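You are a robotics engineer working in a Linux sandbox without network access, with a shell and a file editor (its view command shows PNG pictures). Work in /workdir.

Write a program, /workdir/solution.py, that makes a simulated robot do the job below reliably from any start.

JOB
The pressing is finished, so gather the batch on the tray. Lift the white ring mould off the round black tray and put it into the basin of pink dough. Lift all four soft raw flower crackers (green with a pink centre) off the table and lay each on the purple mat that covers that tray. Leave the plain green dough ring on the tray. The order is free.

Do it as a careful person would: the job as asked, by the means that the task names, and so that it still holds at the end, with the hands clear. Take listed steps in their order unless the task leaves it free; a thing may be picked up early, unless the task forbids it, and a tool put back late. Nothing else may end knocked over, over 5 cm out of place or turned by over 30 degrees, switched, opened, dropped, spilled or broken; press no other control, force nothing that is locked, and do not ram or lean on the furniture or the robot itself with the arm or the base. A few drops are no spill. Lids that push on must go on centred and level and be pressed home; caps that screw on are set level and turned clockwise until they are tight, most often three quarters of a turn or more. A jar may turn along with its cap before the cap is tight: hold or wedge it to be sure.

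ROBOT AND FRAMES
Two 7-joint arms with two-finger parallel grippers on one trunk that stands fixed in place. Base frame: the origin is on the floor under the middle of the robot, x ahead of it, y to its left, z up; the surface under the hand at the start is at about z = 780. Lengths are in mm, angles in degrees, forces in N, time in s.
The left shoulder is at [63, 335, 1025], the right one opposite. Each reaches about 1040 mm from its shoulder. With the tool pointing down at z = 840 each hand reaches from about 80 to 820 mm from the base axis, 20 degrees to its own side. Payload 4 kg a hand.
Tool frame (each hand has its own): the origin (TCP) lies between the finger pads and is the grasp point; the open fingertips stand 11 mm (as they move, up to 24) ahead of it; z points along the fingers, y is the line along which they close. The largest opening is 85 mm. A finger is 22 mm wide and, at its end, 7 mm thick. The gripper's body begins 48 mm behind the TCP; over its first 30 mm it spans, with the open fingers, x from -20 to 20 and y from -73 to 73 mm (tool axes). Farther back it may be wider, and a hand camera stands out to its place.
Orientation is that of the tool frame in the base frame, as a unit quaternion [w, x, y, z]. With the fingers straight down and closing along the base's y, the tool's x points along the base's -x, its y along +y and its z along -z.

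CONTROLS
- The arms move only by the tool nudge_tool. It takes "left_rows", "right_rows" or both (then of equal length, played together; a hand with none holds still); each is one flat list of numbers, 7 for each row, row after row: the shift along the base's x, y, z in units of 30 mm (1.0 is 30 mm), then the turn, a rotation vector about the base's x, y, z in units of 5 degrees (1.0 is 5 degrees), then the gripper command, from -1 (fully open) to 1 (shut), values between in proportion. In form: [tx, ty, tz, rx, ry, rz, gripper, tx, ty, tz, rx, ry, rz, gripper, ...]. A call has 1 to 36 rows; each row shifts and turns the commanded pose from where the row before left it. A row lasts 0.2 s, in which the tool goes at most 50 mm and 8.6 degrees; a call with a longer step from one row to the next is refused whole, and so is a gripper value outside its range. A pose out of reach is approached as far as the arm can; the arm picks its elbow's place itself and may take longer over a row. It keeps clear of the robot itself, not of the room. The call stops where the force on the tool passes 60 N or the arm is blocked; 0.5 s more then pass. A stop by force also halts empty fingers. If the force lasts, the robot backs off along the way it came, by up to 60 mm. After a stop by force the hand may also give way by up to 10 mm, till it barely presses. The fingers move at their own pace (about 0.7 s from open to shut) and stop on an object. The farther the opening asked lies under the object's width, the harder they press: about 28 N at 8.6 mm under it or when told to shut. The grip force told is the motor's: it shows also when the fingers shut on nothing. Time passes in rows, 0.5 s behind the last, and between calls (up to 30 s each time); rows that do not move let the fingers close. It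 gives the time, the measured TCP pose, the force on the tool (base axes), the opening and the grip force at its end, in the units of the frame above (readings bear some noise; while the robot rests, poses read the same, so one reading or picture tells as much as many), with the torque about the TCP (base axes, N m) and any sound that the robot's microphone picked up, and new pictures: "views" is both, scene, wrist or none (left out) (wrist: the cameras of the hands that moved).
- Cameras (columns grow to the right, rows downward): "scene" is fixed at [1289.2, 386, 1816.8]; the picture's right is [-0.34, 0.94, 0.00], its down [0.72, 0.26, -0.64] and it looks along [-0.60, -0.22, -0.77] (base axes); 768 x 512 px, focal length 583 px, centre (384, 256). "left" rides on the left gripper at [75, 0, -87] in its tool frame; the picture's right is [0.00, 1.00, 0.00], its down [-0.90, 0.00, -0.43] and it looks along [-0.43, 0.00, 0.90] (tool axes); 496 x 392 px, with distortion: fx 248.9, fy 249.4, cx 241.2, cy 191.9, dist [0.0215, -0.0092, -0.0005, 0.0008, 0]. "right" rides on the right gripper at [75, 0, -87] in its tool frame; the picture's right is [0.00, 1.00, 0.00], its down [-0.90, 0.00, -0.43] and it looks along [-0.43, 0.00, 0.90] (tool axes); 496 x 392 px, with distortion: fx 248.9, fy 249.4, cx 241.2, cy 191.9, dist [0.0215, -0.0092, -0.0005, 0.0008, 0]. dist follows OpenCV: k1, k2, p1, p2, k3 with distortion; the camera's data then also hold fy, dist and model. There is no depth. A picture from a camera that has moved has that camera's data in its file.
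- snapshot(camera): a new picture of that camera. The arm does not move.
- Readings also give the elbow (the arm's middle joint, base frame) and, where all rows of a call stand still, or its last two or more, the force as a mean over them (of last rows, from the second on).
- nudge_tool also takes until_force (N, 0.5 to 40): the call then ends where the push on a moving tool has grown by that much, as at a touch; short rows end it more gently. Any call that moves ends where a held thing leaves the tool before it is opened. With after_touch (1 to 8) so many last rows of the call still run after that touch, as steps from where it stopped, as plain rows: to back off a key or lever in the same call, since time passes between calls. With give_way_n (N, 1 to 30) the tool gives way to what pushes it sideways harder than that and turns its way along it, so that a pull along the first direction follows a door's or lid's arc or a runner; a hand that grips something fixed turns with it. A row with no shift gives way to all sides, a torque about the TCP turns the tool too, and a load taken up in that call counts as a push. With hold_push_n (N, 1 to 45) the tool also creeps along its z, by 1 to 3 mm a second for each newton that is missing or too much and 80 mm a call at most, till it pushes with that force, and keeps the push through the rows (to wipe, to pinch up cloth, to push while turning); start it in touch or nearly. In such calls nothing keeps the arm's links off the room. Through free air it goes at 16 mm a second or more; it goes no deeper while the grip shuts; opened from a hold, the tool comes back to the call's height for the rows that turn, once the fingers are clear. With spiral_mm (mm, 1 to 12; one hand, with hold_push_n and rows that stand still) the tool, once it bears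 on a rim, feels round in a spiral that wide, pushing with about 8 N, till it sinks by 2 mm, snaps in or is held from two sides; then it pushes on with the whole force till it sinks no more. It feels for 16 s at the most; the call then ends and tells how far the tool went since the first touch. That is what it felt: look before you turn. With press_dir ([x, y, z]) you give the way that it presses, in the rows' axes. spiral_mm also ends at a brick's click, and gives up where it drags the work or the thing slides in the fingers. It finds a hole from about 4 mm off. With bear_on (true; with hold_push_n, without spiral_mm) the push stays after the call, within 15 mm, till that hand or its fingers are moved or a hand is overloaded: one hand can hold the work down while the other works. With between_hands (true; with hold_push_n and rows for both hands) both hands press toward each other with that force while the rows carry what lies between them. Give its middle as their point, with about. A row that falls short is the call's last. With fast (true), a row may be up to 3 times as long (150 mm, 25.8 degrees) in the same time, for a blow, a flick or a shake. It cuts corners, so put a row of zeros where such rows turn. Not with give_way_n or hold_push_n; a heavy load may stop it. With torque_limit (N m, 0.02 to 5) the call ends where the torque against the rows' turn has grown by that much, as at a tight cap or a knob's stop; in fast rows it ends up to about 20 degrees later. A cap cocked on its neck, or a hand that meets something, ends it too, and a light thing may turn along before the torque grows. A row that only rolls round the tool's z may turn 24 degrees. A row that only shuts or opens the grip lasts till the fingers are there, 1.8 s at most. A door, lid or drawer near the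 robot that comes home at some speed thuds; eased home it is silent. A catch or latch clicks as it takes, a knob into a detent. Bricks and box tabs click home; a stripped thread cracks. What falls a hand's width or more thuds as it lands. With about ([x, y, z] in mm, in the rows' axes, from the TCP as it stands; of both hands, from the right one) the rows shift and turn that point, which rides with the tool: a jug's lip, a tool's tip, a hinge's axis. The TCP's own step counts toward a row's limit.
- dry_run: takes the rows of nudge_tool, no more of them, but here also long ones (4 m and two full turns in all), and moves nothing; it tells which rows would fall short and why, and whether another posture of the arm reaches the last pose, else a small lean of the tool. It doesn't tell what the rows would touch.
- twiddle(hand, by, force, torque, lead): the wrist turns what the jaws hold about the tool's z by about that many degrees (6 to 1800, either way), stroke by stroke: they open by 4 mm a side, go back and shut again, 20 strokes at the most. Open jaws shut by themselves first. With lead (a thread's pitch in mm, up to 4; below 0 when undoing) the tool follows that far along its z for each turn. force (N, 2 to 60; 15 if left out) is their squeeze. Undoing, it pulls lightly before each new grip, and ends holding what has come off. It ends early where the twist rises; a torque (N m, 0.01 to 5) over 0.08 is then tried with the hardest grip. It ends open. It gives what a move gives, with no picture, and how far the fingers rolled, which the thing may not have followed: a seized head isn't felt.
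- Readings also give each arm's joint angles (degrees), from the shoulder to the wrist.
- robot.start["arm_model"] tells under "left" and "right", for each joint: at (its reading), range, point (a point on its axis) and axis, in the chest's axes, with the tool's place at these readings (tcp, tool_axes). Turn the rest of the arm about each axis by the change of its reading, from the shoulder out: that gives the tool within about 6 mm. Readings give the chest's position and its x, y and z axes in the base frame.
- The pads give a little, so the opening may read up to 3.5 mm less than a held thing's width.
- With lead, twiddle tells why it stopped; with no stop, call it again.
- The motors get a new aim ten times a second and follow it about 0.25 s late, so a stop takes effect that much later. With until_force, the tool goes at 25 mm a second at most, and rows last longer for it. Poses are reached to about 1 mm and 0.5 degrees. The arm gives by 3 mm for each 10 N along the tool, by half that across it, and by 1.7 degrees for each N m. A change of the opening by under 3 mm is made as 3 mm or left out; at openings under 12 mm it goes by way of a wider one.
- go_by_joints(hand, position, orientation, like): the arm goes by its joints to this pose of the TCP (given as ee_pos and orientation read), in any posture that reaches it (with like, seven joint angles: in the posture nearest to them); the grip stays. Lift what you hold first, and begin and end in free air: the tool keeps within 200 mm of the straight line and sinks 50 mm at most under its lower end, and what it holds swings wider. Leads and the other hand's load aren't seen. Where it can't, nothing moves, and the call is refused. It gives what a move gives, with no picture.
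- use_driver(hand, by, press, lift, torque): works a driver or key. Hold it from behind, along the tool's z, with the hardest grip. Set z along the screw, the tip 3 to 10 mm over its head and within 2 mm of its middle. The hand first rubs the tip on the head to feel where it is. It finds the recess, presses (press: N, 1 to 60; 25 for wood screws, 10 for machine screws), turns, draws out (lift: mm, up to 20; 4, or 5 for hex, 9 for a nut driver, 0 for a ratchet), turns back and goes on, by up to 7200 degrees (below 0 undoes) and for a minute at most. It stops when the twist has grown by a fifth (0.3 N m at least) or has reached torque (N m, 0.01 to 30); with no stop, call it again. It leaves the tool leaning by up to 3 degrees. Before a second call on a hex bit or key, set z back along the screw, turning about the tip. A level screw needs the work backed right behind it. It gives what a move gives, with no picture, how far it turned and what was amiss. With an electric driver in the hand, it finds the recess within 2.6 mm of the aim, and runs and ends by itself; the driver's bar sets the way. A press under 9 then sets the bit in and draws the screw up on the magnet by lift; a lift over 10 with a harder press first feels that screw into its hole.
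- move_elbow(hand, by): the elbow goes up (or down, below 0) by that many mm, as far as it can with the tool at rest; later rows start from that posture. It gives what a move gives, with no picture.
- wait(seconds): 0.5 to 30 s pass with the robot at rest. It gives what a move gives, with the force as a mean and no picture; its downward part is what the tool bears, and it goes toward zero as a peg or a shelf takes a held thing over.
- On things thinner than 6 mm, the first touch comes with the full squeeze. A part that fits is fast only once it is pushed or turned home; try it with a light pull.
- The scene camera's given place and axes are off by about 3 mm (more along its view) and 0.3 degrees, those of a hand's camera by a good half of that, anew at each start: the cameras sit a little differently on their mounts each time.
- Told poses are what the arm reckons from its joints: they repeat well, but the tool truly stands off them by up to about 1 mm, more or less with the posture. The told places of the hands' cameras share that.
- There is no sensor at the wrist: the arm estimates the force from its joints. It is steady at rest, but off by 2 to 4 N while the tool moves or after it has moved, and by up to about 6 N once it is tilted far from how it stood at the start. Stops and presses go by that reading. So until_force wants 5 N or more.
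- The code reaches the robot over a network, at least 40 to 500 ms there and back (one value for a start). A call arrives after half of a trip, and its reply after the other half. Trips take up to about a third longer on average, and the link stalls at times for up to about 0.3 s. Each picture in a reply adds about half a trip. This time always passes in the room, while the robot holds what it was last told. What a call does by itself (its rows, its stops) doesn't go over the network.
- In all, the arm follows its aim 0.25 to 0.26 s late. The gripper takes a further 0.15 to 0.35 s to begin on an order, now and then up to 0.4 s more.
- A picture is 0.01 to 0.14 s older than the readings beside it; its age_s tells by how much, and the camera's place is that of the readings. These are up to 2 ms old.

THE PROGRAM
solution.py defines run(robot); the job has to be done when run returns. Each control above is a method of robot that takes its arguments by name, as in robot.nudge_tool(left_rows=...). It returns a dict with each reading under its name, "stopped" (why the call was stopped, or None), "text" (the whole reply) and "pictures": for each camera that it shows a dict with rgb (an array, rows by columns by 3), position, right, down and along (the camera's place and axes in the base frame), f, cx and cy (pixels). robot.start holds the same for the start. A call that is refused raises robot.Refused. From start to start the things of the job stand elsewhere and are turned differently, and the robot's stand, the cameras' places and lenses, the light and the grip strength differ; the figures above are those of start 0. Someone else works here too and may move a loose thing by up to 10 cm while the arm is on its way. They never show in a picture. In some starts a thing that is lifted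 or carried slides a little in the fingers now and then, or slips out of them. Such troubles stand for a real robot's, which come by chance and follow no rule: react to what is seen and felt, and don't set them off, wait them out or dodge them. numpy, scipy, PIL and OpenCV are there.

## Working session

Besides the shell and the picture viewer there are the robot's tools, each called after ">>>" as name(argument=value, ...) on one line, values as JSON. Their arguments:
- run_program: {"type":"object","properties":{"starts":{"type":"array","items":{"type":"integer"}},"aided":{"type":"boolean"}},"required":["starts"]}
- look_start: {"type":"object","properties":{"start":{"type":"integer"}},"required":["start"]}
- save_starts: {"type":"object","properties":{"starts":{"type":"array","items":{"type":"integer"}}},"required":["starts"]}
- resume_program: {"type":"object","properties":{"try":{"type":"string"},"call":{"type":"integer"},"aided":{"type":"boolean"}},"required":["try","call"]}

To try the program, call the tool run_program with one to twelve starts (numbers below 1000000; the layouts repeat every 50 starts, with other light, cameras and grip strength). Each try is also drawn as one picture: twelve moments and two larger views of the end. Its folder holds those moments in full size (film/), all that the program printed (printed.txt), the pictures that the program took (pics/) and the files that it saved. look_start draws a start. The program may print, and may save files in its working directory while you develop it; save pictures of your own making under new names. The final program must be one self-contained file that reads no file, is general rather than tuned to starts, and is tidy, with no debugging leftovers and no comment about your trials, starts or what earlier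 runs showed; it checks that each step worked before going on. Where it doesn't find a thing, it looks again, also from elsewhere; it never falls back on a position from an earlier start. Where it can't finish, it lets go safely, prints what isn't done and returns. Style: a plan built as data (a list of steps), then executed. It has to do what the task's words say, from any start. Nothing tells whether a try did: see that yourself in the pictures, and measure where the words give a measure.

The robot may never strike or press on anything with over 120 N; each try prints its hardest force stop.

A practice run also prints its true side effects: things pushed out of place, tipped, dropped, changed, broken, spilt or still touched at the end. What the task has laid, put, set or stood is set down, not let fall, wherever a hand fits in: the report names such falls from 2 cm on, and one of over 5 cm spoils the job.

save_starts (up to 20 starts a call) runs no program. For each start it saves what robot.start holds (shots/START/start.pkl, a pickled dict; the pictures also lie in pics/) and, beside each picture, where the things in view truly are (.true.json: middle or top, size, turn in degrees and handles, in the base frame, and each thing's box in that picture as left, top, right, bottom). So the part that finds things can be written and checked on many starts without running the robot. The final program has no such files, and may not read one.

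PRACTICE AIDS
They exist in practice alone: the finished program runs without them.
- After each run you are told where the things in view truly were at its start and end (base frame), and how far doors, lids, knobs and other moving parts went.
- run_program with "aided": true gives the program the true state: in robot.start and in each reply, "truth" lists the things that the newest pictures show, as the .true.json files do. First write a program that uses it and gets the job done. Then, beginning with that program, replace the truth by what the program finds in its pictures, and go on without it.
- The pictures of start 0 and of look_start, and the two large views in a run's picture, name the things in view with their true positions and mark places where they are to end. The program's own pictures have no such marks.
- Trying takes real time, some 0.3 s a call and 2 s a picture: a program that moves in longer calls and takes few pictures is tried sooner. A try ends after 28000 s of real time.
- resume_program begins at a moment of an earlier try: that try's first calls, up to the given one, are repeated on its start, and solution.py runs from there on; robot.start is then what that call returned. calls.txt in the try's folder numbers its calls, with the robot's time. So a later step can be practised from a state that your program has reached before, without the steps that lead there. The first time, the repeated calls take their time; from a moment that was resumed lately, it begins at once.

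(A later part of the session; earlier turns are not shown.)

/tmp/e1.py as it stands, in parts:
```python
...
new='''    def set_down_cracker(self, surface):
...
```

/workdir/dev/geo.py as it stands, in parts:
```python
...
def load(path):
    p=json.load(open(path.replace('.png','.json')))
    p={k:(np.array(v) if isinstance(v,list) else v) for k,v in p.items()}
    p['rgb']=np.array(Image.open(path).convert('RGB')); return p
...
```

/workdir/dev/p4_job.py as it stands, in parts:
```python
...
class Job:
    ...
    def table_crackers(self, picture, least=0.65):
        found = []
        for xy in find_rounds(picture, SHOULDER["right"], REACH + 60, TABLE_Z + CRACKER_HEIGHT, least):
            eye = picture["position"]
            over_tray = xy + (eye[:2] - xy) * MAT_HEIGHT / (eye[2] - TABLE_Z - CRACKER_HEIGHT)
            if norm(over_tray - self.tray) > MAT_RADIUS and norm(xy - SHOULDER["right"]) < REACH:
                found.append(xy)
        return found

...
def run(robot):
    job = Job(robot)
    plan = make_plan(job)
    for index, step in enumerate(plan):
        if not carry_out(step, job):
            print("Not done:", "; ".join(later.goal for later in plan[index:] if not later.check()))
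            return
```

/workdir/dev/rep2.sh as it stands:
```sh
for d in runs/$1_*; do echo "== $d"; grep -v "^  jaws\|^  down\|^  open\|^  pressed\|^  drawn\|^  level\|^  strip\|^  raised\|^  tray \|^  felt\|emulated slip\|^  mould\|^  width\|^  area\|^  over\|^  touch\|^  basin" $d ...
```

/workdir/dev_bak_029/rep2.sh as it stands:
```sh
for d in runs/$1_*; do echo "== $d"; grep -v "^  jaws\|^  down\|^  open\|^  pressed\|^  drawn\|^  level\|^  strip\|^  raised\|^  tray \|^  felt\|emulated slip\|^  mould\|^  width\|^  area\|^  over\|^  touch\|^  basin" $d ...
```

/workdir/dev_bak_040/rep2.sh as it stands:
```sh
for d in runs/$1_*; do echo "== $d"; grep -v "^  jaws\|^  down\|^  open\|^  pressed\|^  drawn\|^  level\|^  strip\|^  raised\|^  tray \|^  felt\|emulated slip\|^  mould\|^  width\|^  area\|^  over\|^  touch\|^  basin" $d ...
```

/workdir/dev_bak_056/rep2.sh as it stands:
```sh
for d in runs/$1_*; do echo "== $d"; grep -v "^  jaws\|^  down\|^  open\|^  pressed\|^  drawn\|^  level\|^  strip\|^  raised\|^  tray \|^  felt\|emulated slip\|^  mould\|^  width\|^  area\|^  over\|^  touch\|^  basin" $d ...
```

>>> run_program(starts=[0,2,3,5,6,9,10,1,8,13,14,19], aided=true)

```text
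start 0: the program ran to its end; ended at 253 s after 112 calls; force stops 0; side effects: none; picture: runs/061_start0/film.png
truly, at the start (base frame, mm): ring mould middle [484.0, 21.0, 842.0], turned 107.0 degrees; pink dough basin middle [784.0, 450.0, 863.0], turned -90.0 degrees; raw flower cracker middle [352.0, -335.0, 784.0]; round tray top top [449.0, 8.0, 832.0], turned -90.0 degrees; raw flower cracker middle [361.0, -449.0, 784.0]; raw flower cracker middle [485.0, -306.0, 785.0]; raw flower cracker middle [500.0, -449.0, 784.0]; net mat middle [439.0, 2.0, 835.0], its own corners [[301.0, 143.0, 835.0], [301.0, -135.0, 835.0], [561.0, -152.0, 835.0], [578.0, 141.0, 835.0]], 100% lying open; net mat middle [448.0, 8.0, 834.0], its own corners [[318.0, 157.0, 834.0], [296.0, -124.0, 834.0], [578.0, -142.0, 834.0], [583.0, 154.0, 834.0]], 100% lying open; net mat middle [453.0, 12.0, 833.0], its own corners [[311.0, 158.0, 833.0], [320.0, -144.0, 833.0], [595.0, -134.0, 833.0], [585.0, 166.0, 833.0]], 100% lying open; green dough ring middle [436.0, 141.0, 839.0]; round footed tray middle [449.0, 8.0, 806.0], turned -90.0 degrees
truly, at the end (base frame, mm): ring mould middle [848.0, 494.0, 793.0], turned 102.0 degrees; pink dough basin middle [784.0, 450.0, 863.0], turned -90.0 degrees; raw flower cracker middle [532.0, 47.0, 841.0]; round tray top top [449.0, 8.0, 832.0], turned -90.0 degrees; raw flower cracker middle [495.0, -69.0, 840.0]; raw flower cracker middle [365.0, 50.0, 841.0]; raw flower cracker middle [392.0, -62.0, 841.0]; green dough paddle middle [366.0, 626.0, 932.0], turned 121.0 degrees; pink dough plunger middle [392.0, 409.0, 815.0], turned 16.0 degrees; pink dough press middle [388.0, 422.0, 813.0], turned 16.0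 degrees; pink dough paddle middle [653.0, 437.0, 893.0], turned 30.0 degrees; green dough middle [486.0, 711.0, 844.0]; packing strap offcut middle [562.0, 336.0, 780.0], its own corners [[465.0, 319.0, 780.0], [459.0, 302.0, 780.0], [664.0, 355.0, 780.0], [660.0, 369.0, 780.0]], 100% lying open; green dough basin middle [476.0, 757.0, 863.0], turned -90.0 degrees; green dough plunger middle [548.0, 779.0, 935.0], turned 103.0 degrees; green dough ring middle [444.0, 137.0, 839.0]

start 2: the program ran to its end; ended at 239 s after 118 calls; force stops 0; side effects: none; picture: runs/061_start2/film.png
truly, at the start (base frame, mm): ring mould middle [581.0, 23.0, 842.0], turned 110.0 degrees; pink dough basin middle [783.0, 500.0, 863.0], turned -90.0 degrees; raw flower cracker middle [352.0, -285.0, 784.0]; round tray top top [449.0, 58.0, 832.0], turned -90.0 degrees; raw flower cracker middle [361.0, -399.0, 784.0]; raw flower cracker middle [485.0, -256.0, 785.0]; raw flower cracker middle [500.0, -399.0, 784.0]; net mat middle [440.0, 53.0, 835.0], its own corners [[300.0, 193.0, 835.0], [302.0, -85.0, 835.0], [562.0, -101.0, 835.0], [579.0, 191.0, 835.0]], 100% lying open; net mat middle [448.0, 58.0, 834.0], its own corners [[318.0, 207.0, 834.0], [296.0, -74.0, 834.0], [578.0, -92.0, 834.0], [583.0, 204.0, 834.0]], 100% lying open; net mat middle [453.0, 62.0, 833.0], its own corners [[311.0, 208.0, 833.0], [320.0, -94.0, 833.0], [595.0, -84.0, 833.0], [585.0, 216.0, 833.0]], 100% lying open; green dough ring middle [436.0, 192.0, 839.0]; round footed tray middle [449.0, 58.0, 806.0], turned -90.0 degrees
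truly, at the end (base frame, mm): ring mould middle [846.0, 541.0, 793.0], turned 112.0 degrees; pink dough basin middle [783.0, 500.0, 863.0], turned -90.0 degrees; raw flower cracker middle [539.0, 97.0, 841.0]; round tray top top [449.0, 58.0, 832.0], turned -90.0 degrees; raw flower cracker middle [508.0, -11.0, 840.0]; raw flower cracker middle [367.0, 94.0, 841.0]; raw flower cracker middle [391.0, -16.0, 840.0]; pink dough plunger middle [392.0, 459.0, 815.0], turned 16.0 degrees; pink dough press middle [388.0, 473.0, 813.0], turned 16.0 degrees; green dough paddle middle [366.0, 676.0, 932.0], turned 121.0 degrees; pink dough paddle middle [653.0, 487.0, 893.0], turned 30.0 degrees; bamboo stick middle [499.0, 451.0, 782.0], turned -86.0 degrees; packing strap offcut middle [562.0, 386.0, 780.0], its own corners [[465.0, 369.0, 780.0], [459.0, 352.0, 780.0], [664.0, 405.0, 780.0], [660.0, 419.0, 780.0]], 100% lying open; green dough ring middle [441.0, 189.0, 839.0]; green dough middle [486.0, 761.0, 844.0]

start 3: the program ran to its end; ended at 210 s after 112 calls; force stops 0; side effects: none; picture: runs/061_start3/film.png
truly, at the start (base frame, mm): ring mould middle [394.0, -36.0, 842.0], turned -111.0 degrees; pink dough basin middle [784.0, 500.0, 863.0], turned -90.0 degrees; raw flower cracker middle [352.0, -285.0, 784.0]; round tray top top [449.0, 58.0, 832.0], turned -90.0 degrees; raw flower cracker middle [361.0, -399.0, 784.0]; raw flower cracker middle [485.0, -256.0, 785.0]; raw flower cracker middle [500.0, -399.0, 784.0]; net mat middle [440.0, 53.0, 835.0], its own corners [[300.0, 193.0, 835.0], [302.0, -85.0, 835.0], [560.0, -101.0, 835.0], [579.0, 191.0, 835.0]], 100% lying open; net mat middle [448.0, 58.0,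 834.0], its own corners [[318.0, 207.0, 834.0], [296.0, -74.0, 834.0], [578.0, -92.0, 834.0], [583.0, 204.0, 834.0]], 100% lying open; net mat middle [453.0, 62.0, 833.0], its own corners [[311.0, 208.0, 833.0], [320.0, -94.0, 833.0], [595.0, -84.0, 833.0], [585.0, 216.0, 833.0]], 100% lying open; round footed tray middle [449.0, 58.0, 806.0], turned -90.0 degrees; green dough ring middle [436.0, 192.0, 839.0]
truly, at the end (base frame, mm): ring mould middle [844.0, 543.0, 793.0], turned -107.0 degrees; pink dough basin middle [784.0, 500.0, 863.0], turned -90.0 degrees; raw flower cracker middle [536.0, 98.0, 841.0]; round tray top top [449.0, 58.0, 832.0], turned -90.0 degrees; raw flower cracker middle [489.0, -15.0, 841.0]; raw flower cracker middle [368.0, 96.0, 840.0]; raw flower cracker middle [401.0, -7.0, 841.0]; pink dough plunger middle [392.0, 459.0, 815.0], turned 16.0 degrees; pink dough press middle [388.0, 472.0, 813.0], turned 16.0 degrees; green dough paddle middle [366.0, 676.0, 932.0], turned 121.0 degrees; pink dough paddle middle [653.0, 487.0, 893.0], turned 30.0 degrees; packing strap offcut middle [562.0, 386.0, 780.0], its own corners [[465.0, 369.0, 780.0], [459.0, 352.0, 780.0], [664.0, 405.0, 780.0], [660.0, 419.0, 780.0]], 100% lying open; green dough ring middle [436.0, 190.0, 839.0]; green dough middle [486.0, 761.0, 844.0]

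start 5: the program ran to its end; ended at 228 s after 118 calls; force stops 0; side effects: none; picture: runs/061_start5/film.png
truly, at the start (base frame, mm): ring mould middle [579.0, 37.0, 844.0], turned -111.0 degrees; pink dough basin middle [784.0, 500.0, 863.0], turned -90.0 degrees; raw flower cracker middle [352.0, -285.0, 784.0]; round tray top top [449.0, 58.0, 832.0], turned -90.0 degrees; raw flower cracker middle [361.0, -399.0, 784.0]; raw flower cracker middle [485.0, -256.0, 785.0]; raw flower cracker middle [500.0, -399.0, 784.0]; net mat middle [440.0, 53.0, 836.0], its own corners [[301.0, 193.0, 835.0], [302.0, -85.0, 835.0], [562.0, -100.0, 835.0], [579.0, 191.0, 835.0]], 100% lying open; net mat middle [448.0, 58.0, 834.0], its own corners [[318.0, 207.0, 834.0], [296.0, -74.0, 834.0], [578.0, -92.0, 834.0], [583.0, 204.0, 834.0]], 100% lying open; net mat middle [453.0, 62.0, 833.0], its own corners [[311.0, 208.0, 833.0], [320.0, -94.0, 833.0], [595.0, -84.0, 833.0], [585.0, 216.0, 833.0]], 100% lying open; round footed tray middle [449.0, 58.0, 806.0], turned -90.0 degrees; green dough ring middle [437.0, 192.0, 839.0]
truly, at the end (base frame, mm): ring mould middle [847.0, 543.0, 793.0], turned -107.0 degrees; pink dough basin middle [784.0, 500.0, 863.0], turned -90.0 degrees; raw flower cracker middle [532.0, 106.0, 840.0]; round tray top top [449.0, 58.0, 832.0], turned -90.0 degrees; raw flower cracker middle [393.0, -22.0, 840.0]; raw flower cracker middle [375.0, 90.0, 841.0]; raw flower cracker middle [513.0, -2.0, 841.0]; pink dough plunger middle [392.0, 459.0, 815.0], turned 16.0 degrees; pink dough press middle [388.0, 472.0, 813.0], turned 16.0 degrees; green dough paddle middle [366.0, 676.0, 932.0], turned 121.0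 degrees; pink dough paddle middle [653.0, 487.0, 893.0], turned 30.0 degrees; green dough ring middle [441.0, 186.0, 839.0]; green dough middle [486.0, 761.0, 844.0]

start 6: the program ran to its end; ended at 314 s after 142 calls; force stops 0; side effects: none; picture: runs/061_start6/film.png
truly, at the start (base frame, mm): ring mould middle [540.0, -31.0, 844.0], turned -5.0 degrees; pink dough basin middle [784.0, 500.0, 863.0], turned -90.0 degrees; raw flower cracker middle [352.0, -285.0, 784.0]; round tray top top [449.0, 58.0, 832.0], turned -90.0 degrees; raw flower cracker middle [361.0, -399.0, 784.0]; raw flower cracker middle [485.0, -256.0, 785.0]; raw flower cracker middle [500.0, -399.0, 784.0]; net mat middle [440.0, 53.0, 836.0], its own corners [[300.0, 193.0, 835.0], [302.0, -85.0, 835.0], [562.0, -101.0, 837.0], [579.0, 192.0, 835.0]], 100% lying open; net mat middle [448.0, 58.0, 834.0], its own corners [[318.0, 207.0, 834.0], [296.0, -74.0, 834.0], [578.0, -92.0, 834.0], [583.0, 204.0, 834.0]], 100% lying open; net mat middle [453.0, 62.0, 833.0], its own corners [[311.0, 208.0, 833.0], [320.0, -94.0, 833.0], [595.0, -84.0, 833.0], [585.0, 216.0, 833.0]], 100% lying open; round footed tray middle [449.0, 58.0, 806.0], turned -90.0 degrees; green dough ring middle [436.0, 192.0, 839.0]
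truly, at the end (base frame, mm): ring mould middle [844.0, 545.0, 793.0], turned -2.0 degrees; pink dough basin middle [784.0, 500.0, 863.0], turned -90.0 degrees; raw flower cracker middle [533.0, 93.0, 841.0]; round tray top top [449.0, 58.0, 832.0], turned -90.0 degrees; raw flower cracker middle [501.0, -27.0, 841.0]; raw flower cracker middle [373.0, 92.0, 841.0]; raw flower cracker middle [396.0, -6.0, 841.0]; pink dough plunger middle [392.0, 459.0, 815.0], turned 16.0 degrees; pink dough press middle [388.0, 472.0, 813.0], turned 16.0 degrees; green dough paddle middle [366.0, 676.0, 932.0], turned 121.0 degrees; pink dough paddle middle [653.0, 487.0, 893.0], turned 30.0 degrees; packing strap offcut middle [562.0, 386.0, 780.0], its own corners [[465.0, 369.0, 780.0], [459.0, 352.0, 780.0], [664.0, 405.0, 780.0], [660.0, 419.0, 780.0]], 100% lying open; green dough ring middle [439.0, 188.0, 839.0]; green dough middle [486.0, 761.0, 844.0]

start 9: the program ran to its end; ended at 241 s after 135 calls; force stops 0; side effects: none; picture: runs/061_start9/film.png
truly, at the start (base frame, mm): ring mould middle [399.0, -71.0, 842.0], turned 134.0 degrees; pink dough basin middle [784.0, 450.0, 863.0], turned -90.0 degrees; raw flower cracker middle [352.0, -335.0, 784.0]; round tray top top [449.0, 8.0, 832.0], turned -90.0 degrees; raw flower cracker middle [361.0, -449.0, 784.0]; raw flower cracker middle [485.0, -306.0, 785.0]; raw flower cracker middle [500.0, -449.0, 784.0]; net mat middle [441.0, 3.0, 835.0], its own corners [[300.0, 143.0, 835.0], [304.0, -135.0, 835.0], [563.0, -150.0, 835.0], [579.0, 142.0, 835.0]], 100% lying open; net mat middle [448.0, 8.0, 834.0], its own corners [[318.0, 157.0, 834.0], [297.0, -125.0, 834.0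], [578.0, -142.0, 834.0], [583.0, 154.0, 834.0]], 100% lying open; green dough ring middle [436.0, 142.0, 839.0]; net mat middle [453.0, 12.0, 833.0], its own corners [[311.0, 158.0, 833.0], [320.0, -144.0, 833.0], [595.0, -134.0, 833.0], [585.0, 166.0, 833.0]], 100% lying open; round footed tray middle [449.0, 8.0, 806.0], turned -90.0 degrees
truly, at the end (base frame, mm): ring mould middle [842.0, 493.0, 793.0], turned 139.0 degrees; pink dough basin middle [784.0, 450.0, 863.0], turned -90.0 degrees; raw flower cracker middle [527.0, 56.0, 840.0]; round tray top top [449.0, 8.0, 832.0], turned -90.0 degrees; raw flower cracker middle [395.0, -77.0, 840.0]; raw flower cracker middle [366.0, 42.0, 841.0]; raw flower cracker middle [514.0, -53.0, 841.0]; green dough paddle middle [366.0, 626.0, 932.0], turned 121.0 degrees; pink dough plunger middle [392.0, 409.0, 815.0], turned 16.0 degrees; pink dough press middle [388.0, 422.0, 813.0], turned 16.0 degrees; pink dough paddle middle [653.0, 437.0, 893.0], turned 30.0 degrees; bamboo stick middle [499.0, 401.0, 782.0], turned -86.0 degrees; green dough middle [486.0, 711.0, 844.0]; packing strap offcut middle [562.0, 336.0, 780.0], its own corners [[465.0, 319.0, 780.0], [459.0, 302.0, 780.0], [664.0, 355.0, 780.0], [660.0, 369.0, 780.0]], 100% lying open; green dough basin middle [476.0, 757.0, 863.0], turned -90.0 degrees; green dough plunger middle [548.0, 779.0, 935.0], turned 103.0 degrees

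start 10: the program ran to its end; ended at 232 s after 129 calls; force stops 0; side effects: none; picture: runs/061_start10/film.png
truly, at the start (base frame, mm): ring mould middle [437.0, -82.0, 843.0], turned -90.0 degrees; pink dough basin middle [784.0, 400.0, 863.0], turned -90.0 degrees; raw flower cracker middle [352.0, -385.0, 784.0]; round tray top top [449.0, -42.0, 832.0], turned -90.0 degrees; raw flower cracker middle [361.0, -499.0, 784.0]; raw flower cracker middle [485.0, -356.0, 785.0]; raw flower cracker middle [500.0, -499.0, 784.0]; green dough ring middle [436.0, 92.0, 839.0]; net mat middle [440.0, -47.0, 836.0], its own corners [[300.0, 93.0, 835.0], [303.0, -184.0, 835.0], [561.0, -200.0, 835.0], [579.0, 91.0, 835.0]], 100% lying open; net mat middle [448.0, -42.0, 834.0], its own corners [[318.0, 107.0, 834.0], [296.0, -174.0, 834.0], [578.0, -192.0, 834.0], [583.0, 104.0, 834.0]], 100% lying open; net mat middle [453.0, -38.0, 833.0], its own corners [[311.0, 108.0, 833.0], [320.0, -194.0, 833.0], [595.0, -184.0, 833.0], [585.0, 116.0, 833.0]], 100% lying open; round footed tray middle [449.0, -42.0, 806.0], turned -90.0 degrees
truly, at the end (base frame, mm): ring mould middle [842.0, 442.0, 793.0], turned -91.0 degrees; pink dough basin middle [784.0, 400.0, 863.0], turned -90.0 degrees; raw flower cracker middle [529.0, -2.0, 841.0]; round tray top top [449.0, -42.0, 832.0], turned -90.0 degrees; raw flower cracker middle [487.0, -74.0, 841.0]; raw flower cracker middle [371.0, 5.0, 841.0]; raw flower cracker middle [390.0, -117.0, 840.0]; green dough paddle middle [366.0, 576.0, 932.0], turned 121.0 degrees; pink dough press middle [388.0, 372.0, 813.0], turned 16.0 degrees; pink dough plunger middle [392.0, 359.0, 815.0],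 turned 16.0 degrees; pink dough paddle middle [653.0, 387.0, 893.0], turned 30.0 degrees; green dough middle [486.0, 661.0, 844.0]; bamboo stick middle [499.0, 351.0, 782.0], turned -86.0 degrees; green dough basin middle [476.0, 707.0, 863.0], turned -90.0 degrees; green dough plunger middle [548.0, 729.0, 935.0], turned 103.0 degrees; green dough press middle [377.0, 793.0, 909.0], turned 49.0 degrees

start 1: the program ran to its end; ended at 222 s after 112 calls; force stops 0; side effects: none; picture: runs/061_start1/film.png
truly, at the start (base frame, mm): ring mould middle [341.0, -15.0, 844.0], turned -146.0 degrees; pink dough basin middle [733.0, 450.0, 863.0], turned -90.0 degrees; raw flower cracker middle [302.0, -335.0, 784.0]; round tray top top [399.0, 8.0, 832.0], turned -90.0 degrees; raw flower cracker middle [311.0, -449.0, 784.0]; raw flower cracker middle [435.0, -306.0, 785.0]; raw flower cracker middle [450.0, -449.0, 784.0]; net mat middle [403.0, 12.0, 833.0], its own corners [[261.0, 158.0, 833.0], [270.0, -144.0, 833.0], [545.0, -134.0, 833.0], [535.0, 166.0, 833.0]], 100% lying open; net mat middle [398.0, 8.0, 834.0], its own corners [[268.0, 157.0, 834.0], [246.0, -124.0, 834.0], [528.0, -142.0, 834.0], [533.0, 154.0, 834.0]], 100% lying open; net mat middle [390.0, 3.0, 835.0], its own corners [[250.0, 143.0, 835.0], [251.0, -134.0, 835.0], [512.0, -151.0, 835.0], [529.0, 142.0, 835.0]], 100% lying open; green dough ring middle [386.0, 142.0, 839.0]; round footed tray middle [399.0, 8.0, 806.0], turned -90.0 degrees; net mat middle [705.0, -340.0, 781.0], its own corners [[581.0, -175.0, 781.0], [569.0, -492.0, 781.0], [858.0, -476.0, 781.0], [841.0, -188.0, 784.0]], 100% lying open
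truly, at the end (base frame, mm): ring mould middle [793.0, 494.0, 793.0], turned -149.0 degrees; pink dough basin middle [733.0, 450.0, 863.0], turned -90.0 degrees; raw flower cracker middle [437.0, -60.0, 840.0]; round tray top top [399.0, 8.0, 832.0], turned -90.0 degrees; raw flower cracker middle [313.0, -43.0, 840.0]; raw flower cracker middle [320.0, 66.0, 841.0]; raw flower cracker middle [465.0, 41.0, 841.0]; green dough paddle middle [316.0, 626.0, 932.0], turned 121.0 degrees; pink dough plunger middle [342.0, 409.0, 815.0], turned 16.0 degrees; pink dough press middle [338.0, 423.0, 813.0], turned 16.0 degrees; pink dough paddle middle [603.0, 437.0, 893.0], turned 30.0 degrees; packing strap offcut middle [512.0, 336.0, 780.0], its own corners [[415.0, 319.0, 780.0], [409.0, 302.0, 780.0], [614.0, 355.0, 780.0], [610.0, 369.0, 780.0]], 100% lying open; green dough middle [436.0, 711.0, 844.0]; green dough plunger middle [497.0, 779.0, 935.0], turned 103.0 degrees; green dough basin middle [426.0, 757.0, 863.0], turned -90.0 degrees; pink dough middle [674.0, 434.0, 806.0]

start 8: the program ran to its end; ended at 441 s after 205 calls; force stops 0; side effects: none; picture: runs/061_start8/film.png
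truly, at the start (base frame, mm): ring mould middle [378.0, -79.0, 842.0], turned 174.0 degrees; pink dough basin middle [734.0, 450.0, 863.0], turned -90.0 degrees; raw flower cracker middle [302.0, -335.0, 784.0]; round tray top top [399.0, 8.0, 832.0], turned -90.0 degrees; raw flower cracker middle [311.0, -449.0, 784.0]; raw flower cracker middle [435.0, -306.0, 785.0]; raw flower cracker middle [450.0, -449.0, 784.0]; net mat middle [390.0, 3.0, 835.0], its own corners [[250.0, 143.0, 835.0], [252.0, -135.0, 835.0], [512.0, -151.0, 835.0], [529.0, 142.0, 835.0]], 100% lying open; net mat middle [398.0, 8.0, 834.0], its own corners [[268.0, 157.0, 834.0], [246.0, -124.0, 834.0], [528.0, -142.0, 834.0], [533.0, 154.0, 834.0]], 100% lying open; net mat middle [403.0, 12.0, 833.0], its own corners [[261.0, 158.0, 833.0], [270.0, -144.0, 833.0], [545.0, -134.0, 833.0], [535.0, 166.0, 833.0]], 100% lying open; green dough ring middle [386.0, 142.0, 839.0]; round footed tray middle [399.0, 8.0, 806.0], turned -90.0 degrees
truly, at the end (base frame, mm): ring mould middle [796.0, 495.0, 793.0], turned 173.0 degrees; pink dough basin middle [734.0, 450.0, 863.0], turned -90.0 degrees; raw flower cracker middle [405.0, 54.0, 840.0]; round tray top top [399.0, 8.0, 832.0], turned -90.0 degrees; raw flower cracker middle [483.0, 5.0, 841.0]; raw flower cracker middle [427.0, -75.0, 841.0]; raw flower cracker middle [322.0, -26.0, 841.0]; green dough paddle middle [316.0, 626.0, 932.0], turned 121.0 degrees; pink dough plunger middle [342.0, 409.0, 815.0], turned 16.0 degrees; pink dough press middle [338.0, 422.0, 813.0], turned 16.0 degrees; pink dough paddle middle [603.0, 437.0, 893.0], turned 30.0 degrees; green dough middle [436.0, 711.0, 844.0]; green dough plunger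 middle [498.0, 779.0, 935.0], turned 103.0 degrees; green dough basin middle [426.0, 757.0, 863.0], turned -90.0 degrees; green dough ring middle [380.0, 154.0, 839.0]; pink dough middle [674.0, 434.0, 806.0]

start 13: the program ran to its end; ended at 206 s after 112 calls; force stops 0; side effects: none; picture: runs/061_start13/film.png
truly, at the start (base frame, mm): ring mould middle [339.0, -122.0, 843.0], turned 83.0 degrees; pink dough basin middle [734.0, 400.0, 863.0], turned -90.0 degrees; raw flower cracker middle [302.0, -385.0, 784.0]; round tray top top [399.0, -42.0, 832.0], turned -90.0 degrees; raw flower cracker middle [311.0, -499.0, 784.0]; raw flower cracker middle [435.0, -356.0, 785.0]; raw flower cracker middle [450.0, -499.0, 784.0]; net mat middle [398.0, -42.0, 834.0], its own corners [[268.0, 107.0, 834.0], [246.0, -174.0, 834.0], [528.0, -192.0, 834.0], [533.0, 104.0, 834.0]], 100% lying open; net mat middle [390.0, -47.0, 835.0], its own corners [[250.0, 93.0, 835.0], [253.0, -185.0, 835.0], [512.0, -201.0, 835.0], [529.0, 92.0, 835.0]], 100% lying open; net mat middle [403.0, -38.0, 833.0], its own corners [[261.0, 108.0, 833.0], [270.0, -194.0, 833.0], [545.0, -184.0, 833.0], [535.0, 116.0, 833.0]], 100% lying open; round footed tray middle [399.0, -42.0, 806.0], turned -90.0 degrees; green dough ring middle [386.0, 92.0, 839.0]
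truly, at the end (base frame, mm): ring mould middle [796.0, 445.0, 793.0], turned 77.0 degrees; pink dough basin middle [734.0, 400.0, 863.0], turned -90.0 degrees; raw flower cracker middle [342.0, -112.0, 841.0]; round tray top top [399.0, -42.0, 832.0], turned -90.0 degrees; raw flower cracker middle [447.0, -119.0, 840.0]; raw flower cracker middle [330.0, -8.0, 841.0]; raw flower cracker middle [478.0, -1.0, 840.0]; green dough paddle middle [316.0, 576.0, 932.0], turned 121.0 degrees; pink dough paddle middle [603.0, 387.0, 893.0], turned 30.0 degrees; pink dough press middle [338.0, 372.0, 813.0], turned 16.0 degrees; pink dough plunger middle [342.0, 359.0, 815.0], turned 16.0 degrees; green dough middle [436.0, 661.0, 844.0]; green dough plunger middle [498.0, 729.0, 935.0], turned 103.0 degrees; green dough basin middle [426.0, 707.0, 863.0], turned -90.0 degrees; green dough press middle [327.0, 793.0, 909.0], turned 49.0 degrees; packing strap offcut middle [512.0, 286.0, 780.0], its own corners [[415.0, 269.0, 780.0], [409.0, 252.0, 780.0], [614.0, 305.0, 780.0], [610.0, 319.0, 780.0]], 100% lying open

start 14: the program ran to its end; ended at 221 s after 117 calls; force stops 0; side effects: none; picture: runs/061_start14/film.png
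truly, at the start (base frame, mm): ring mould middle [447.0, -8.0, 842.0], turned -64.0 degrees; pink dough basin middle [734.0, 450.0, 863.0], turned -90.0 degrees; raw flower cracker middle [302.0, -335.0, 784.0]; round tray top top [399.0, 8.0, 832.0], turned -90.0 degrees; raw flower cracker middle [311.0, -449.0, 784.0]; raw flower cracker middle [435.0, -306.0, 785.0]; raw flower cracker middle [450.0, -449.0, 784.0]; net mat middle [390.0, 3.0, 835.0], its own corners [[250.0, 143.0, 835.0], [252.0, -135.0, 835.0], [512.0, -151.0, 835.0], [529.0, 142.0, 835.0]], 100% lying open; net mat middle [398.0, 8.0, 834.0], its own corners [[268.0, 157.0, 834.0], [246.0, -124.0, 834.0], [528.0, -142.0, 834.0], [533.0, 154.0, 834.0]], 100% lying open; net mat middle [403.0, 12.0, 833.0], its own corners [[261.0, 158.0, 833.0], [270.0, -144.0, 833.0], [545.0, -134.0, 833.0], [535.0, 166.0, 833.0]], 100% lying open; round footed tray middle [399.0, 8.0, 806.0], turned -90.0 degrees; green dough ring middle [386.0, 142.0, 839.0]
truly, at the end (base frame, mm): ring mould middle [795.0, 494.0, 793.0], turned -62.0 degrees; pink dough basin middle [734.0, 450.0, 863.0], turned -90.0 degrees; raw flower cracker middle [343.0, -66.0, 841.0]; round tray top top [399.0, 8.0, 832.0], turned -90.0 degrees; raw flower cracker middle [450.0, -72.0, 840.0]; raw flower cracker middle [333.0, 46.0, 842.0]; raw flower cracker middle [464.0, 51.0, 840.0]; green dough paddle middle [316.0, 626.0, 932.0], turned 121.0 degrees; pink dough plunger middle [342.0, 409.0, 815.0], turned 16.0 degrees; pink dough press middle [338.0, 422.0, 813.0], turned 16.0 degrees; pink dough paddle middle [603.0, 437.0, 893.0], turned 30.0 degrees; packing strap offcut middle [512.0, 336.0, 780.0], its own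 corners [[415.0, 319.0, 780.0], [409.0, 302.0, 780.0], [614.0, 355.0, 780.0], [610.0, 369.0, 780.0]], 100% lying open; green dough middle [436.0, 711.0, 844.0]; green dough plunger middle [498.0, 779.0, 935.0], turned 103.0 degrees; green dough basin middle [426.0, 757.0, 863.0], turned -90.0 degrees; pink dough middle [674.0, 434.0, 806.0]

start 19: the program ran to its end; ended at 364 s after 164 calls; force stops 0; side effects: none; picture: runs/061_start19/film.png
truly, at the start (base frame, mm): ring mould middle [372.0, -21.0, 843.0], turned -127.0 degrees; pink dough basin middle [734.0, 450.0, 863.0], turned -90.0 degrees; raw flower cracker middle [302.0, -335.0, 784.0]; round tray top top [399.0, 8.0, 832.0], turned -90.0 degrees; raw flower cracker middle [311.0, -449.0, 784.0]; raw flower cracker middle [435.0, -306.0, 785.0]; raw flower cracker middle [450.0, -449.0, 784.0]; net mat middle [390.0, 3.0, 835.0], its own corners [[250.0, 143.0, 835.0], [252.0, -135.0, 835.0], [513.0, -151.0, 835.0], [529.0, 142.0, 835.0]], 100% lying open; net mat middle [398.0, 8.0, 834.0], its own corners [[268.0, 157.0, 834.0], [246.0, -124.0, 834.0], [528.0, -142.0, 834.0], [533.0, 154.0, 834.0]], 100% lying open; net mat middle [403.0, 12.0, 833.0], its own corners [[261.0, 158.0, 833.0], [270.0, -144.0, 833.0], [545.0, -134.0, 833.0], [535.0, 166.0, 833.0]], 100% lying open; round footed tray middle [399.0, 8.0, 806.0], turned -90.0 degrees; green dough ring middle [386.0, 142.0, 839.0]
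truly, at the end (base frame, mm): ring mould middle [793.0, 491.0, 793.0], turned -129.0 degrees; pink dough basin middle [734.0, 450.0, 863.0], turned -90.0 degrees; raw flower cracker middle [458.0, -51.0, 840.0]; round tray top top [399.0, 8.0, 832.0], turned -90.0 degrees; raw flower cracker middle [336.0, -59.0, 840.0]; raw flower cracker middle [427.0, 20.0, 841.0]; raw flower cracker middle [322.0, 46.0, 841.0]; green dough paddle middle [316.0, 626.0, 932.0], turned 121.0 degrees; pink dough plunger middle [342.0, 409.0, 815.0], turned 16.0 degrees; pink dough press middle [338.0, 422.0, 813.0], turned 16.0 degrees; pink dough paddle middle [603.0, 437.0, 893.0], turned 30.0 degrees; bamboo stick middle [449.0, 401.0, 782.0], turned -86.0 degrees; packing strap offcut middle [512.0, 336.0, 780.0], its own corners [[415.0, 319.0, 780.0], [409.0, 302.0, 780.0], [614.0, 355.0, 780.0], [610.0, 369.0, 780.0]], 100% lying open; green dough middle [436.0, 711.0, 844.0]; green dough plunger middle [498.0, 779.0, 935.0], turned 103.0 degrees; green dough basin middle [426.0, 757.0, 863.0], turned -90.0 degrees
```

```bash
cd /workdir; python3 dev/t_map.py 061; sh dev/rep2.sh 061 | grep -v PUSH | grep -B1 -v "^==" | cut -c1-150
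```

```text
A y110+ w89 d-5,-0 j100,99,94 [9,9,10] o15  t14 0 
A y120+ w91 d-7,1 j100,89,90 [8,8,8] o17  t15 2 
A y140+ w91 d-6,3 j100,93,84 [6,6,6] o15  t14 3 
A y150+ w91 d-4,3 j97,83,97 [6,5,5] o13 -S(stopped in row 25 (right hand) t12 5 
A y160+ w90 d-5,2 j98,90,98 [9,9,8] o16  t15 6 
A y170+ w92 d-3,3 j93,78,99 [11,11,11] o15 - t12 9 
A y180+ w92 d-0,2 j100,100,100 [5,4,4] o13  t13 10 
A y190+ w91 d-1,2 j77,92,86 [12,12,13] o15 - t12 1 
A y200+ w92 d-0,0 j97,89,87 [5,6,7] o14 - t12 8 
A y215+ w94 d-0,0 j100,100,98 [6,5,5] o14  t13 13 
A y230+ w93 d1,1 j100,100,98 [5,4,3] o12  t12 14 
A y245+ w91 d5,2 j100,100,91 [5,4,2] o12 - t12 19 
B y110+ w88 d2,5 j100,96,66 [12,13,13] o15 + t11 0 
B y120+ w90 d1,4 j100,73,74 [6,6,6] o14 - t12 2 
B y140+ w89 d7,4 j100,95,58 [5,4,2] o13  t13 3 
B y150+ w88 d9,1 j100,99,69 [7,6,6] o15 + t12 5 
B y160+ w86 d8,-1 j98,99,83 [14]  S(stopped in row 8 (right hand))  6 
B y170+ w92 d13,-1 j100,96,96 [8,8,8] o16 + t12 9 
B y180+ w94 d13,-1 j100,100,96 [6,5,5] o14 +-+ t13 10 
B y200+ w92 d10,-2 j100,89,99 [13,14,13] o13 +-+ t14 8 
B y215+ w92 d7,-3 j100,93,90 [11,10,10] o17 + t13 13 
B y230+ w92 d8,-4 j100,100,83 [9,8,8] o16 + t13 14 
B y245+ w90 d6,-5 j100,100,76 [7,7,7] o15 + t12 19 
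C y110+ w91 d2,-3 j100,95,82 [5,7,6] o13 + t12 0 
C y120+ w92 d-3,-3 j100,96,67 [9,9,9] o14 + t12 2 
C y140+ w93 d-3,-3 j100,99,88 [10,11,11] o14 + t11 3 
C y150+ w93 d-1,-3 j100,99,100 [5,3,-6] o13  t12 5 
C y160+ w91 d-3,-3 j100,99,100 [5,-3,-6] o13 + t11 6 
C y170+ w95 d-5,-4 j100,78,100 [4,3,-3] o12 + t11 9 
C y180+ w93 d-2,-4 j100,90,95 [5,3,2] o12  t12 10 
C y190+ w91 d-4,-3 j100,88,99 [5,4,2] o12  t12 1 
C y200+ w93 d-6,-2 j100,97,99 [5,3,1] o12 -+ t12 8 
C y215+ w93 d-7,-0 j100,100,100 [5,2,0] o12 + t11 13 
C y230+ w91 d-5,1 j99,100,100 [6,-2,-2] o22 + t14 14 
C y245+ w88 d-5,3 j100,98,100 [5,-4,-7] o16 +-+-+-+S(the cracker will not come off)+ t17 19 
D y110+ w88 d0,-1 j100,96,51 [12,14,13] o17  t14 0 
D y120+ w90 d-2,-1 j100,78,72 [13,12,12] o18  t14 2 
D y140+ w91 d0,-1 j100,99,76 [8,8,8] o16 - t12 3 
D y150+ w92 d0,-1 j100,93,97 [10,9,8] o17  t16 5 
D y160+ w92 d-1,0 j100,91,96 [9,8,8] o16 - t13 6 
D y170+ w96 d1,0 j99,94,99 [12,12,10] o18 S(the cracker does not lie flat)+ t13 9 
D y180+ w94 d1,1 j100,99,83 [10,10,10] o15 + t12 10 
D y190+ w93 d3,-1 j80,99,93 [12,12,12] o17  t15 1 
D y200+ w93 d2,-1 j49,100,85 [11] o-41 S(the cracker does not lie flat) t-42 8 
D y215+ w95 d0,-4 j100,81,100 [9,8,8] o16  t14 13 
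D y230+ w92 d1,-2 j99,67,98 [9,8,8] o15 - t13 14 
D y245+ w87 d2,0 j100,86,100 [7,6,6] o15  t14 19 
b y130+ w86 d8,4 j100,79,74 [7,7,6] o15 - t12 1 
b y210+ w86 d11,-0 j100,95,81 [6,6,6] o13 + t12 6 
c y140+ w90 d-4,-3 j99,99,87 [8,8,7] o13 + t12 8 
d y200- w83 d2,-2 j63,99,90 [10,10] o-41 S(the cracker does not lie flat) t-42 8 
d y250+ w88 d3,-0 j100,76,96 [8,7,7] o16  t15 8 
== runs/061_start19
 1  cracker 1 : the cracker will not come off the finger
--
== runs/061_start5
 1  cracker 2 : stopped in row 25 (right hand): the held thing left the tool; the commanded pose is now the measured one
== runs/061_start6
 1  cracker 4 : stopped in row 8 (right hand): the held thing left the tool; the commanded pose is now the measured one
== runs/061_start8
 1  cracker 1 : the cracker does not lie flat between the fingers
 1  cracker 1 : the cracker does not lie flat between the fingers
== runs/061_start9
 1  cracker 3 : the cracker does not lie flat between the fingers
```

```bash
cd /workdir; grep -B9 -A4 "Setback" runs/061_start6/log.txt runs/061_start8/log.txt runs/061_start9/log.txt runs/061_start5/log.txt -h | cut -c1-150 | grep -v "tray  \|basin\|touch\|width"
```

```text
  pressed  t 200  ; w 34.7 gf 0.8 Fz 7.5 tipz 845.9 | z 841 top 847 rel -4.9 d 1 18 r 82
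  drawn    t 204  ; w 85.9 gf 2.6 Fz 5.5 tipz 853.7 | z 841 top 847 rel -12.7 d 1 42 r 82
  raised   t 206 24 0.00 0.02 0.00 ; w 84.9 gf 0.0 Fz 1.1 tipz 859.2 | z 841 top 849 rel -18.2 d 1 42 r 82
  raised   t 208 48 0.00 0.33 0.16 ; w 84.9 gf 0.1 Fz 0.0 tipz 883.7 | z 841 top 849 rel -42.7 d 1 42 r 82
  PUSH B {'GRIP_YAWS': [160.0]}
  felt     t 226 1 779.71 True 1.90 86.50 160.00 [ -76. -454.]
  level    t 229  ; w 85.2 gf 1.8 Fz 5.9 tipz 780.0 | z 785 top 794 rel 5.0 d 8 8 r 461
  jaws     t 231 0.98 0.99 0.83 ; w 55.5 gf 2.8 Fz 7.2 tipz 780.0 | z 794 top 812 rel 14.0 d 8 -1 r 451
Setback before cracker 4 lies on the mat: stopped in row 8 (right hand): the held thing left the tool; the commanded pose is now the measured one
  PUSH b {}
  felt     t 267 1 780.12 True 2.00 85.51 210.00 [-105. -419.]
  level    t 270  ; w 85.2 gf 0.2 Fz 3.8 tipz 779.9 | z 785 top 793 rel 5.1 d 11 9 r 442
--
  pressed  t 112  ; w 33.9 gf 0.1 Fz 5.0 tipz 845.1 | z 841 top 848 rel -4.1 d 3 -13 r 122
  drawn    t 116  ; w 85.8 gf 1.2 Fz 4.5 tipz 853.8 | z 840 top 847 rel -13.8 d 3 -38 r 122
  raised   t 118 24 0.00 0.00 0.00 ; w 85.0 gf 0.0 Fz 1.5 tipz 858.8 | z 841 top 848 rel -17.8 d 3 -39 r 122
  raised   t 120 48 0.00 0.45 0.00 ; w 85.0 gf 0.0 Fz -0.1 tipz 883.9 | z 841 top 848 rel -42.9 d 3 -39 r 122
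  PUSH D {'GRIP_YAWS': [200.0]}
  felt     t 136 1 779.91 True 2.80 92.82 200.00 [  49. -454.]
  level    t 139  ; w 85.0 gf 0.3 Fz 4.5 tipz 779.8 | z 784 top 793 rel 4.2 d 2 4 r 460
  jaws     t 142 0.49 1.00 0.85 ; w 55.6 gf 2.0 Fz 3.9 tipz 779.9 | z 791 top 803 rel 11.1 d 2 -1 r 454
Setback before cracker 1 lies on the mat: the cracker does not lie flat between the fingers
  down     t 147  ; w 55.3 gf 0.8 Fz 0.2 tipz 791.1 | z 802 top 816 rel 10.9 d 3 -1 r 457
  open     t 149  ; w 85.0 gf 0.0 Fz 2.3 tipz 782.4 | z 786 top 795 rel 3.6 d -0 -1 r 456
  raised   t 151 24 0.00 0.22 0.00 ; w 85.0 gf 0.2 Fz 1.9 tipz 804.1 | z 785 top 794 rel -19.1 d -1 -1 r 456
  raised   t 153 48 0.00 0.00 0.00 ; w 85.0 gf 0.1 Fz 2.2 tipz 828.0 | z 785 top 794 rel -43.0 d -0 -2 r 455
  PUSH d {}
  felt     t 182 -1 779.71 True 3.20 83.07 200.00 [  49. -451.]
  level    t 185  ; w 85.0 gf 0.1 Fz 2.8 tipz 779.8 | z 784 top 793 rel 4.2 d 1 -7 r 455
  jaws     t 188 0.63 0.99 0.90 ; w 56.0 gf 0.7 Fz 4.4 tipz 779.7 | z 790 top 801 rel 10.3 d 2 -2 r 460
  jaws     t 191 0.43 0.96 0.80 ; w 55.6 gf 0.6 Fz 1.9 tipz 860.5 | z 871 top 884 rel 10.5 d 2 -1 r 461
Setback before cracker 1 lies on the mat: the cracker does not lie flat between the fingers
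  down     t 197  ; w 55.6 gf 0.2 Fz 2.5 tipz 790.8 | z 801 top 815 rel 10.2 d 2 -2 r 453
  open     t 200  ; w 85.0 gf 0.1 Fz 0.9 tipz 782.0 | z 786 top 795 rel 4.0 d -1 -3 r 452
  raised   t 201 24 0.00 0.18 0.00 ; w 85.0 gf 0.1 Fz -0.1 tipz 803.9 | z 785 top 794 rel -18.9 d -1 -3 r 452
  raised   t 203 48 0.00 0.00 0.00 ; w 85.0 gf 0.1 Fz 2.1 tipz 827.7 | z 785 top 794 rel -42.7 d -1 -3 r 452
--
  raised   t 138 24 0.00 0.00 0.04 ; w 85.2 gf 0.1 Fz 2.2 tipz 859.7 | z 840 top 848 rel -19.7 d -6 48 r 94
  raised   t 139 48 0.00 0.00 0.45 ; w 85.2 gf 0.2 Fz 1.1 tipz 884.0 | z 840 top 848 rel -44.0 d -6 48 r 94
  PUSH D {'GRIP_YAWS': [170.0]}
  felt     t 151 1 780.41 True 2.30 96.26 170.00 [  55. -455.]
  level    t 154  ; w 85.2 gf 0.3 Fz 3.8 tipz 780.2 | z 784 top 793 rel 3.8 d 1 5 r 460
  jaws     t 156 0.99 0.94 0.99 ; w 54.3 gf 1.3 Fz 3.1 tipz 780.3 | z 792 top 807 rel 11.7 d 1 0 r 455
  jaws     t 158 0.99 0.77 0.79 ; w 54.3 gf 0.6 Fz 2.1 tipz 860.6 | z 873 top 891 rel 12.4 d -1 -0 r 455
  jaws     t 161 0.00 0.50 0.64 ; w 54.3 gf 0.9 Fz 1.6 tipz 860.1 | z 870 top 892 rel 9.9 d 2 -1 r 87
Setback before cracker 3 lies on the mat: the cracker does not lie flat between the fingers
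  down     t 165  ; w 54.3 gf 0.6 Fz 2.4 tipz 846.5 | z 855 top 873 rel 8.5 d 1 -2 r 88
  open     t 167  ; w 84.9 gf 0.1 Fz 2.9 tipz 837.2 | z 843 top 854 rel 5.8 d -4 8 r 91
  raised   t 168 24 1164.00 0.00 1.00 ; w 84.9 gf 0.0 Fz 0.6 tipz 859.0 | z 852 top 865 rel -7.0 d -4 7 r 91
  strip    t 168 1 0 ; w 84.9 gf 0.0 Fz 0.6 tipz 859.0 | z 852 top 865 rel -7.0 d -4 7 r 91
--
  felt     t 96 1 780.12 True 1.60 90.83 150.00 [-101. -339.]
  level    t 98  ; w 85.2 gf 0.9 Fz 4.1 tipz 779.5 | z 784 top 792 rel 4.5 d -4 6 r 359
  jaws     t 101 0.97 0.83 0.97 ; w 62.4 gf 4.1 Fz 3.3 tipz 778.5 | z 785 top 794 rel 6.5 d -4 3 r 354
  jaws     t 103 0.99 0.90 1.00 ; w 56.4 gf 0.7 Fz -0.3 tipz 860.8 | z 866 top 876 rel 5.2 d -4 2 r 353
  jaws     t 106 1.00 0.96 0.99 ; w 56.1 gf 0.4 Fz 0.9 tipz 859.8 | z 865 top 874 rel 5.2 d -5 1 r 91
  down     t 108  ; w 56.1 gf 0.5 Fz 1.3 tipz 845.9 | z 851 top 860 rel 5.1 d -4 2 r 91
  open     t 110  ; w 85.2 gf 0.9 Fz 2.3 tipz 838.1 | z 841 top 849 rel 2.9 d -3 -7 r 94
  raised   t 111 24 1107.00 1.00 0.00 ; w 84.9 gf 0.0 Fz 0.5 tipz 859.6 | z 848 top 862 rel -11.6 d -3 -8 r 94
  strip    t 111 -1 0 ; w 84.9 gf 0.0 Fz 0.5 tipz 859.6 | z 848 top 862 rel -11.6 d -3 -8 r 94
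Setback before cracker 2 lies on the mat: stopped in row 25 (right hand): the held thing left the tool; the commanded pose is now the measured one
  down     t 124  ; w 85.2 gf 0.0 Fz 1.3 tipz 845.8 | z 841 top 848 rel -4.8 d -6 23 r 94
  open     t 126  ; w 85.2 gf 0.0 Fz 5.9 tipz 840.5 | z 840 top 849 rel -0.5 d -6 22 r 94
  raised   t 128 24 0.00 0.36 0.87 ; w 85.2 gf 0.1 Fz -0.4 tipz 859.4 | z 840 top 848 rel -19.4 d -7 22 r 94
  raised   t 129 48 0.00 0.88 0.21 ; w 85.2 gf 0.0 Fz 0.1 tipz 883.2 | z 840 top 848 rel -43.2 d -6 21 r 94
```

```bash
cd /workdir; cat > dev/grips.py <<'P'
# usage: grips.py out cols scale n_after run... : per grip, the closed picture and the following ones (cropped)
import sys,glob,json,numpy as np
from PIL import Image,ImageDraw
out,cols,scale,n=sys.argv[1],int(sys.argv[2]),float(sys.argv[3]),int(sys.argv[4])
tiles=[]
for spec in sys.argv[5:]:
    r,*which=spec.split(':')
    for d in sorted(glob.glob('runs/'+r)):
        F=sorted(glob.glob(d+'/pics/*_right.json')); k=0
        for i,f in enumerate(F):
            j=json.load(open(f)); p=j['position']
            if 884<p[2]<892:
                k+=1
                if which and str(k) not in which: continue
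                yaw=(np.degrees(np.arctan2(j['right'][1],j['right'][0]))-90)%360
                for g in F[i-(n<0):i+abs(n)+1]:
                    im=Image.open(g[:-4]+'png').convert('RGB').crop((121,110,361,330)).resize((int(240*scale),int(220*scale)),Image.LANCZOS)
                    ImageDraw.Draw(im).text((2,2),'%s #%d y%.0f %s'%(d[5:].replace('_start','/'),k,yaw,g.split('/')[-1][:3]),fill=(255,255,0),stroke_width=1,stroke_fill=(0,0,0)); tiles.append(im)
w,h=tiles[0].size; M=Image.new('RGB',(w*cols,h*-(-len(tiles)//cols)))
for i,t in enumerate(tiles): M.paste(t,(w*(i%cols),h*(i//cols)))
M.save(out)
P
python3 dev/grips.py v/a.png 6 1.05 -4 061_start6:4 061_start8:1 061_start9:3 061_start19:1 061_start0:4
```

```text
(no output)
```

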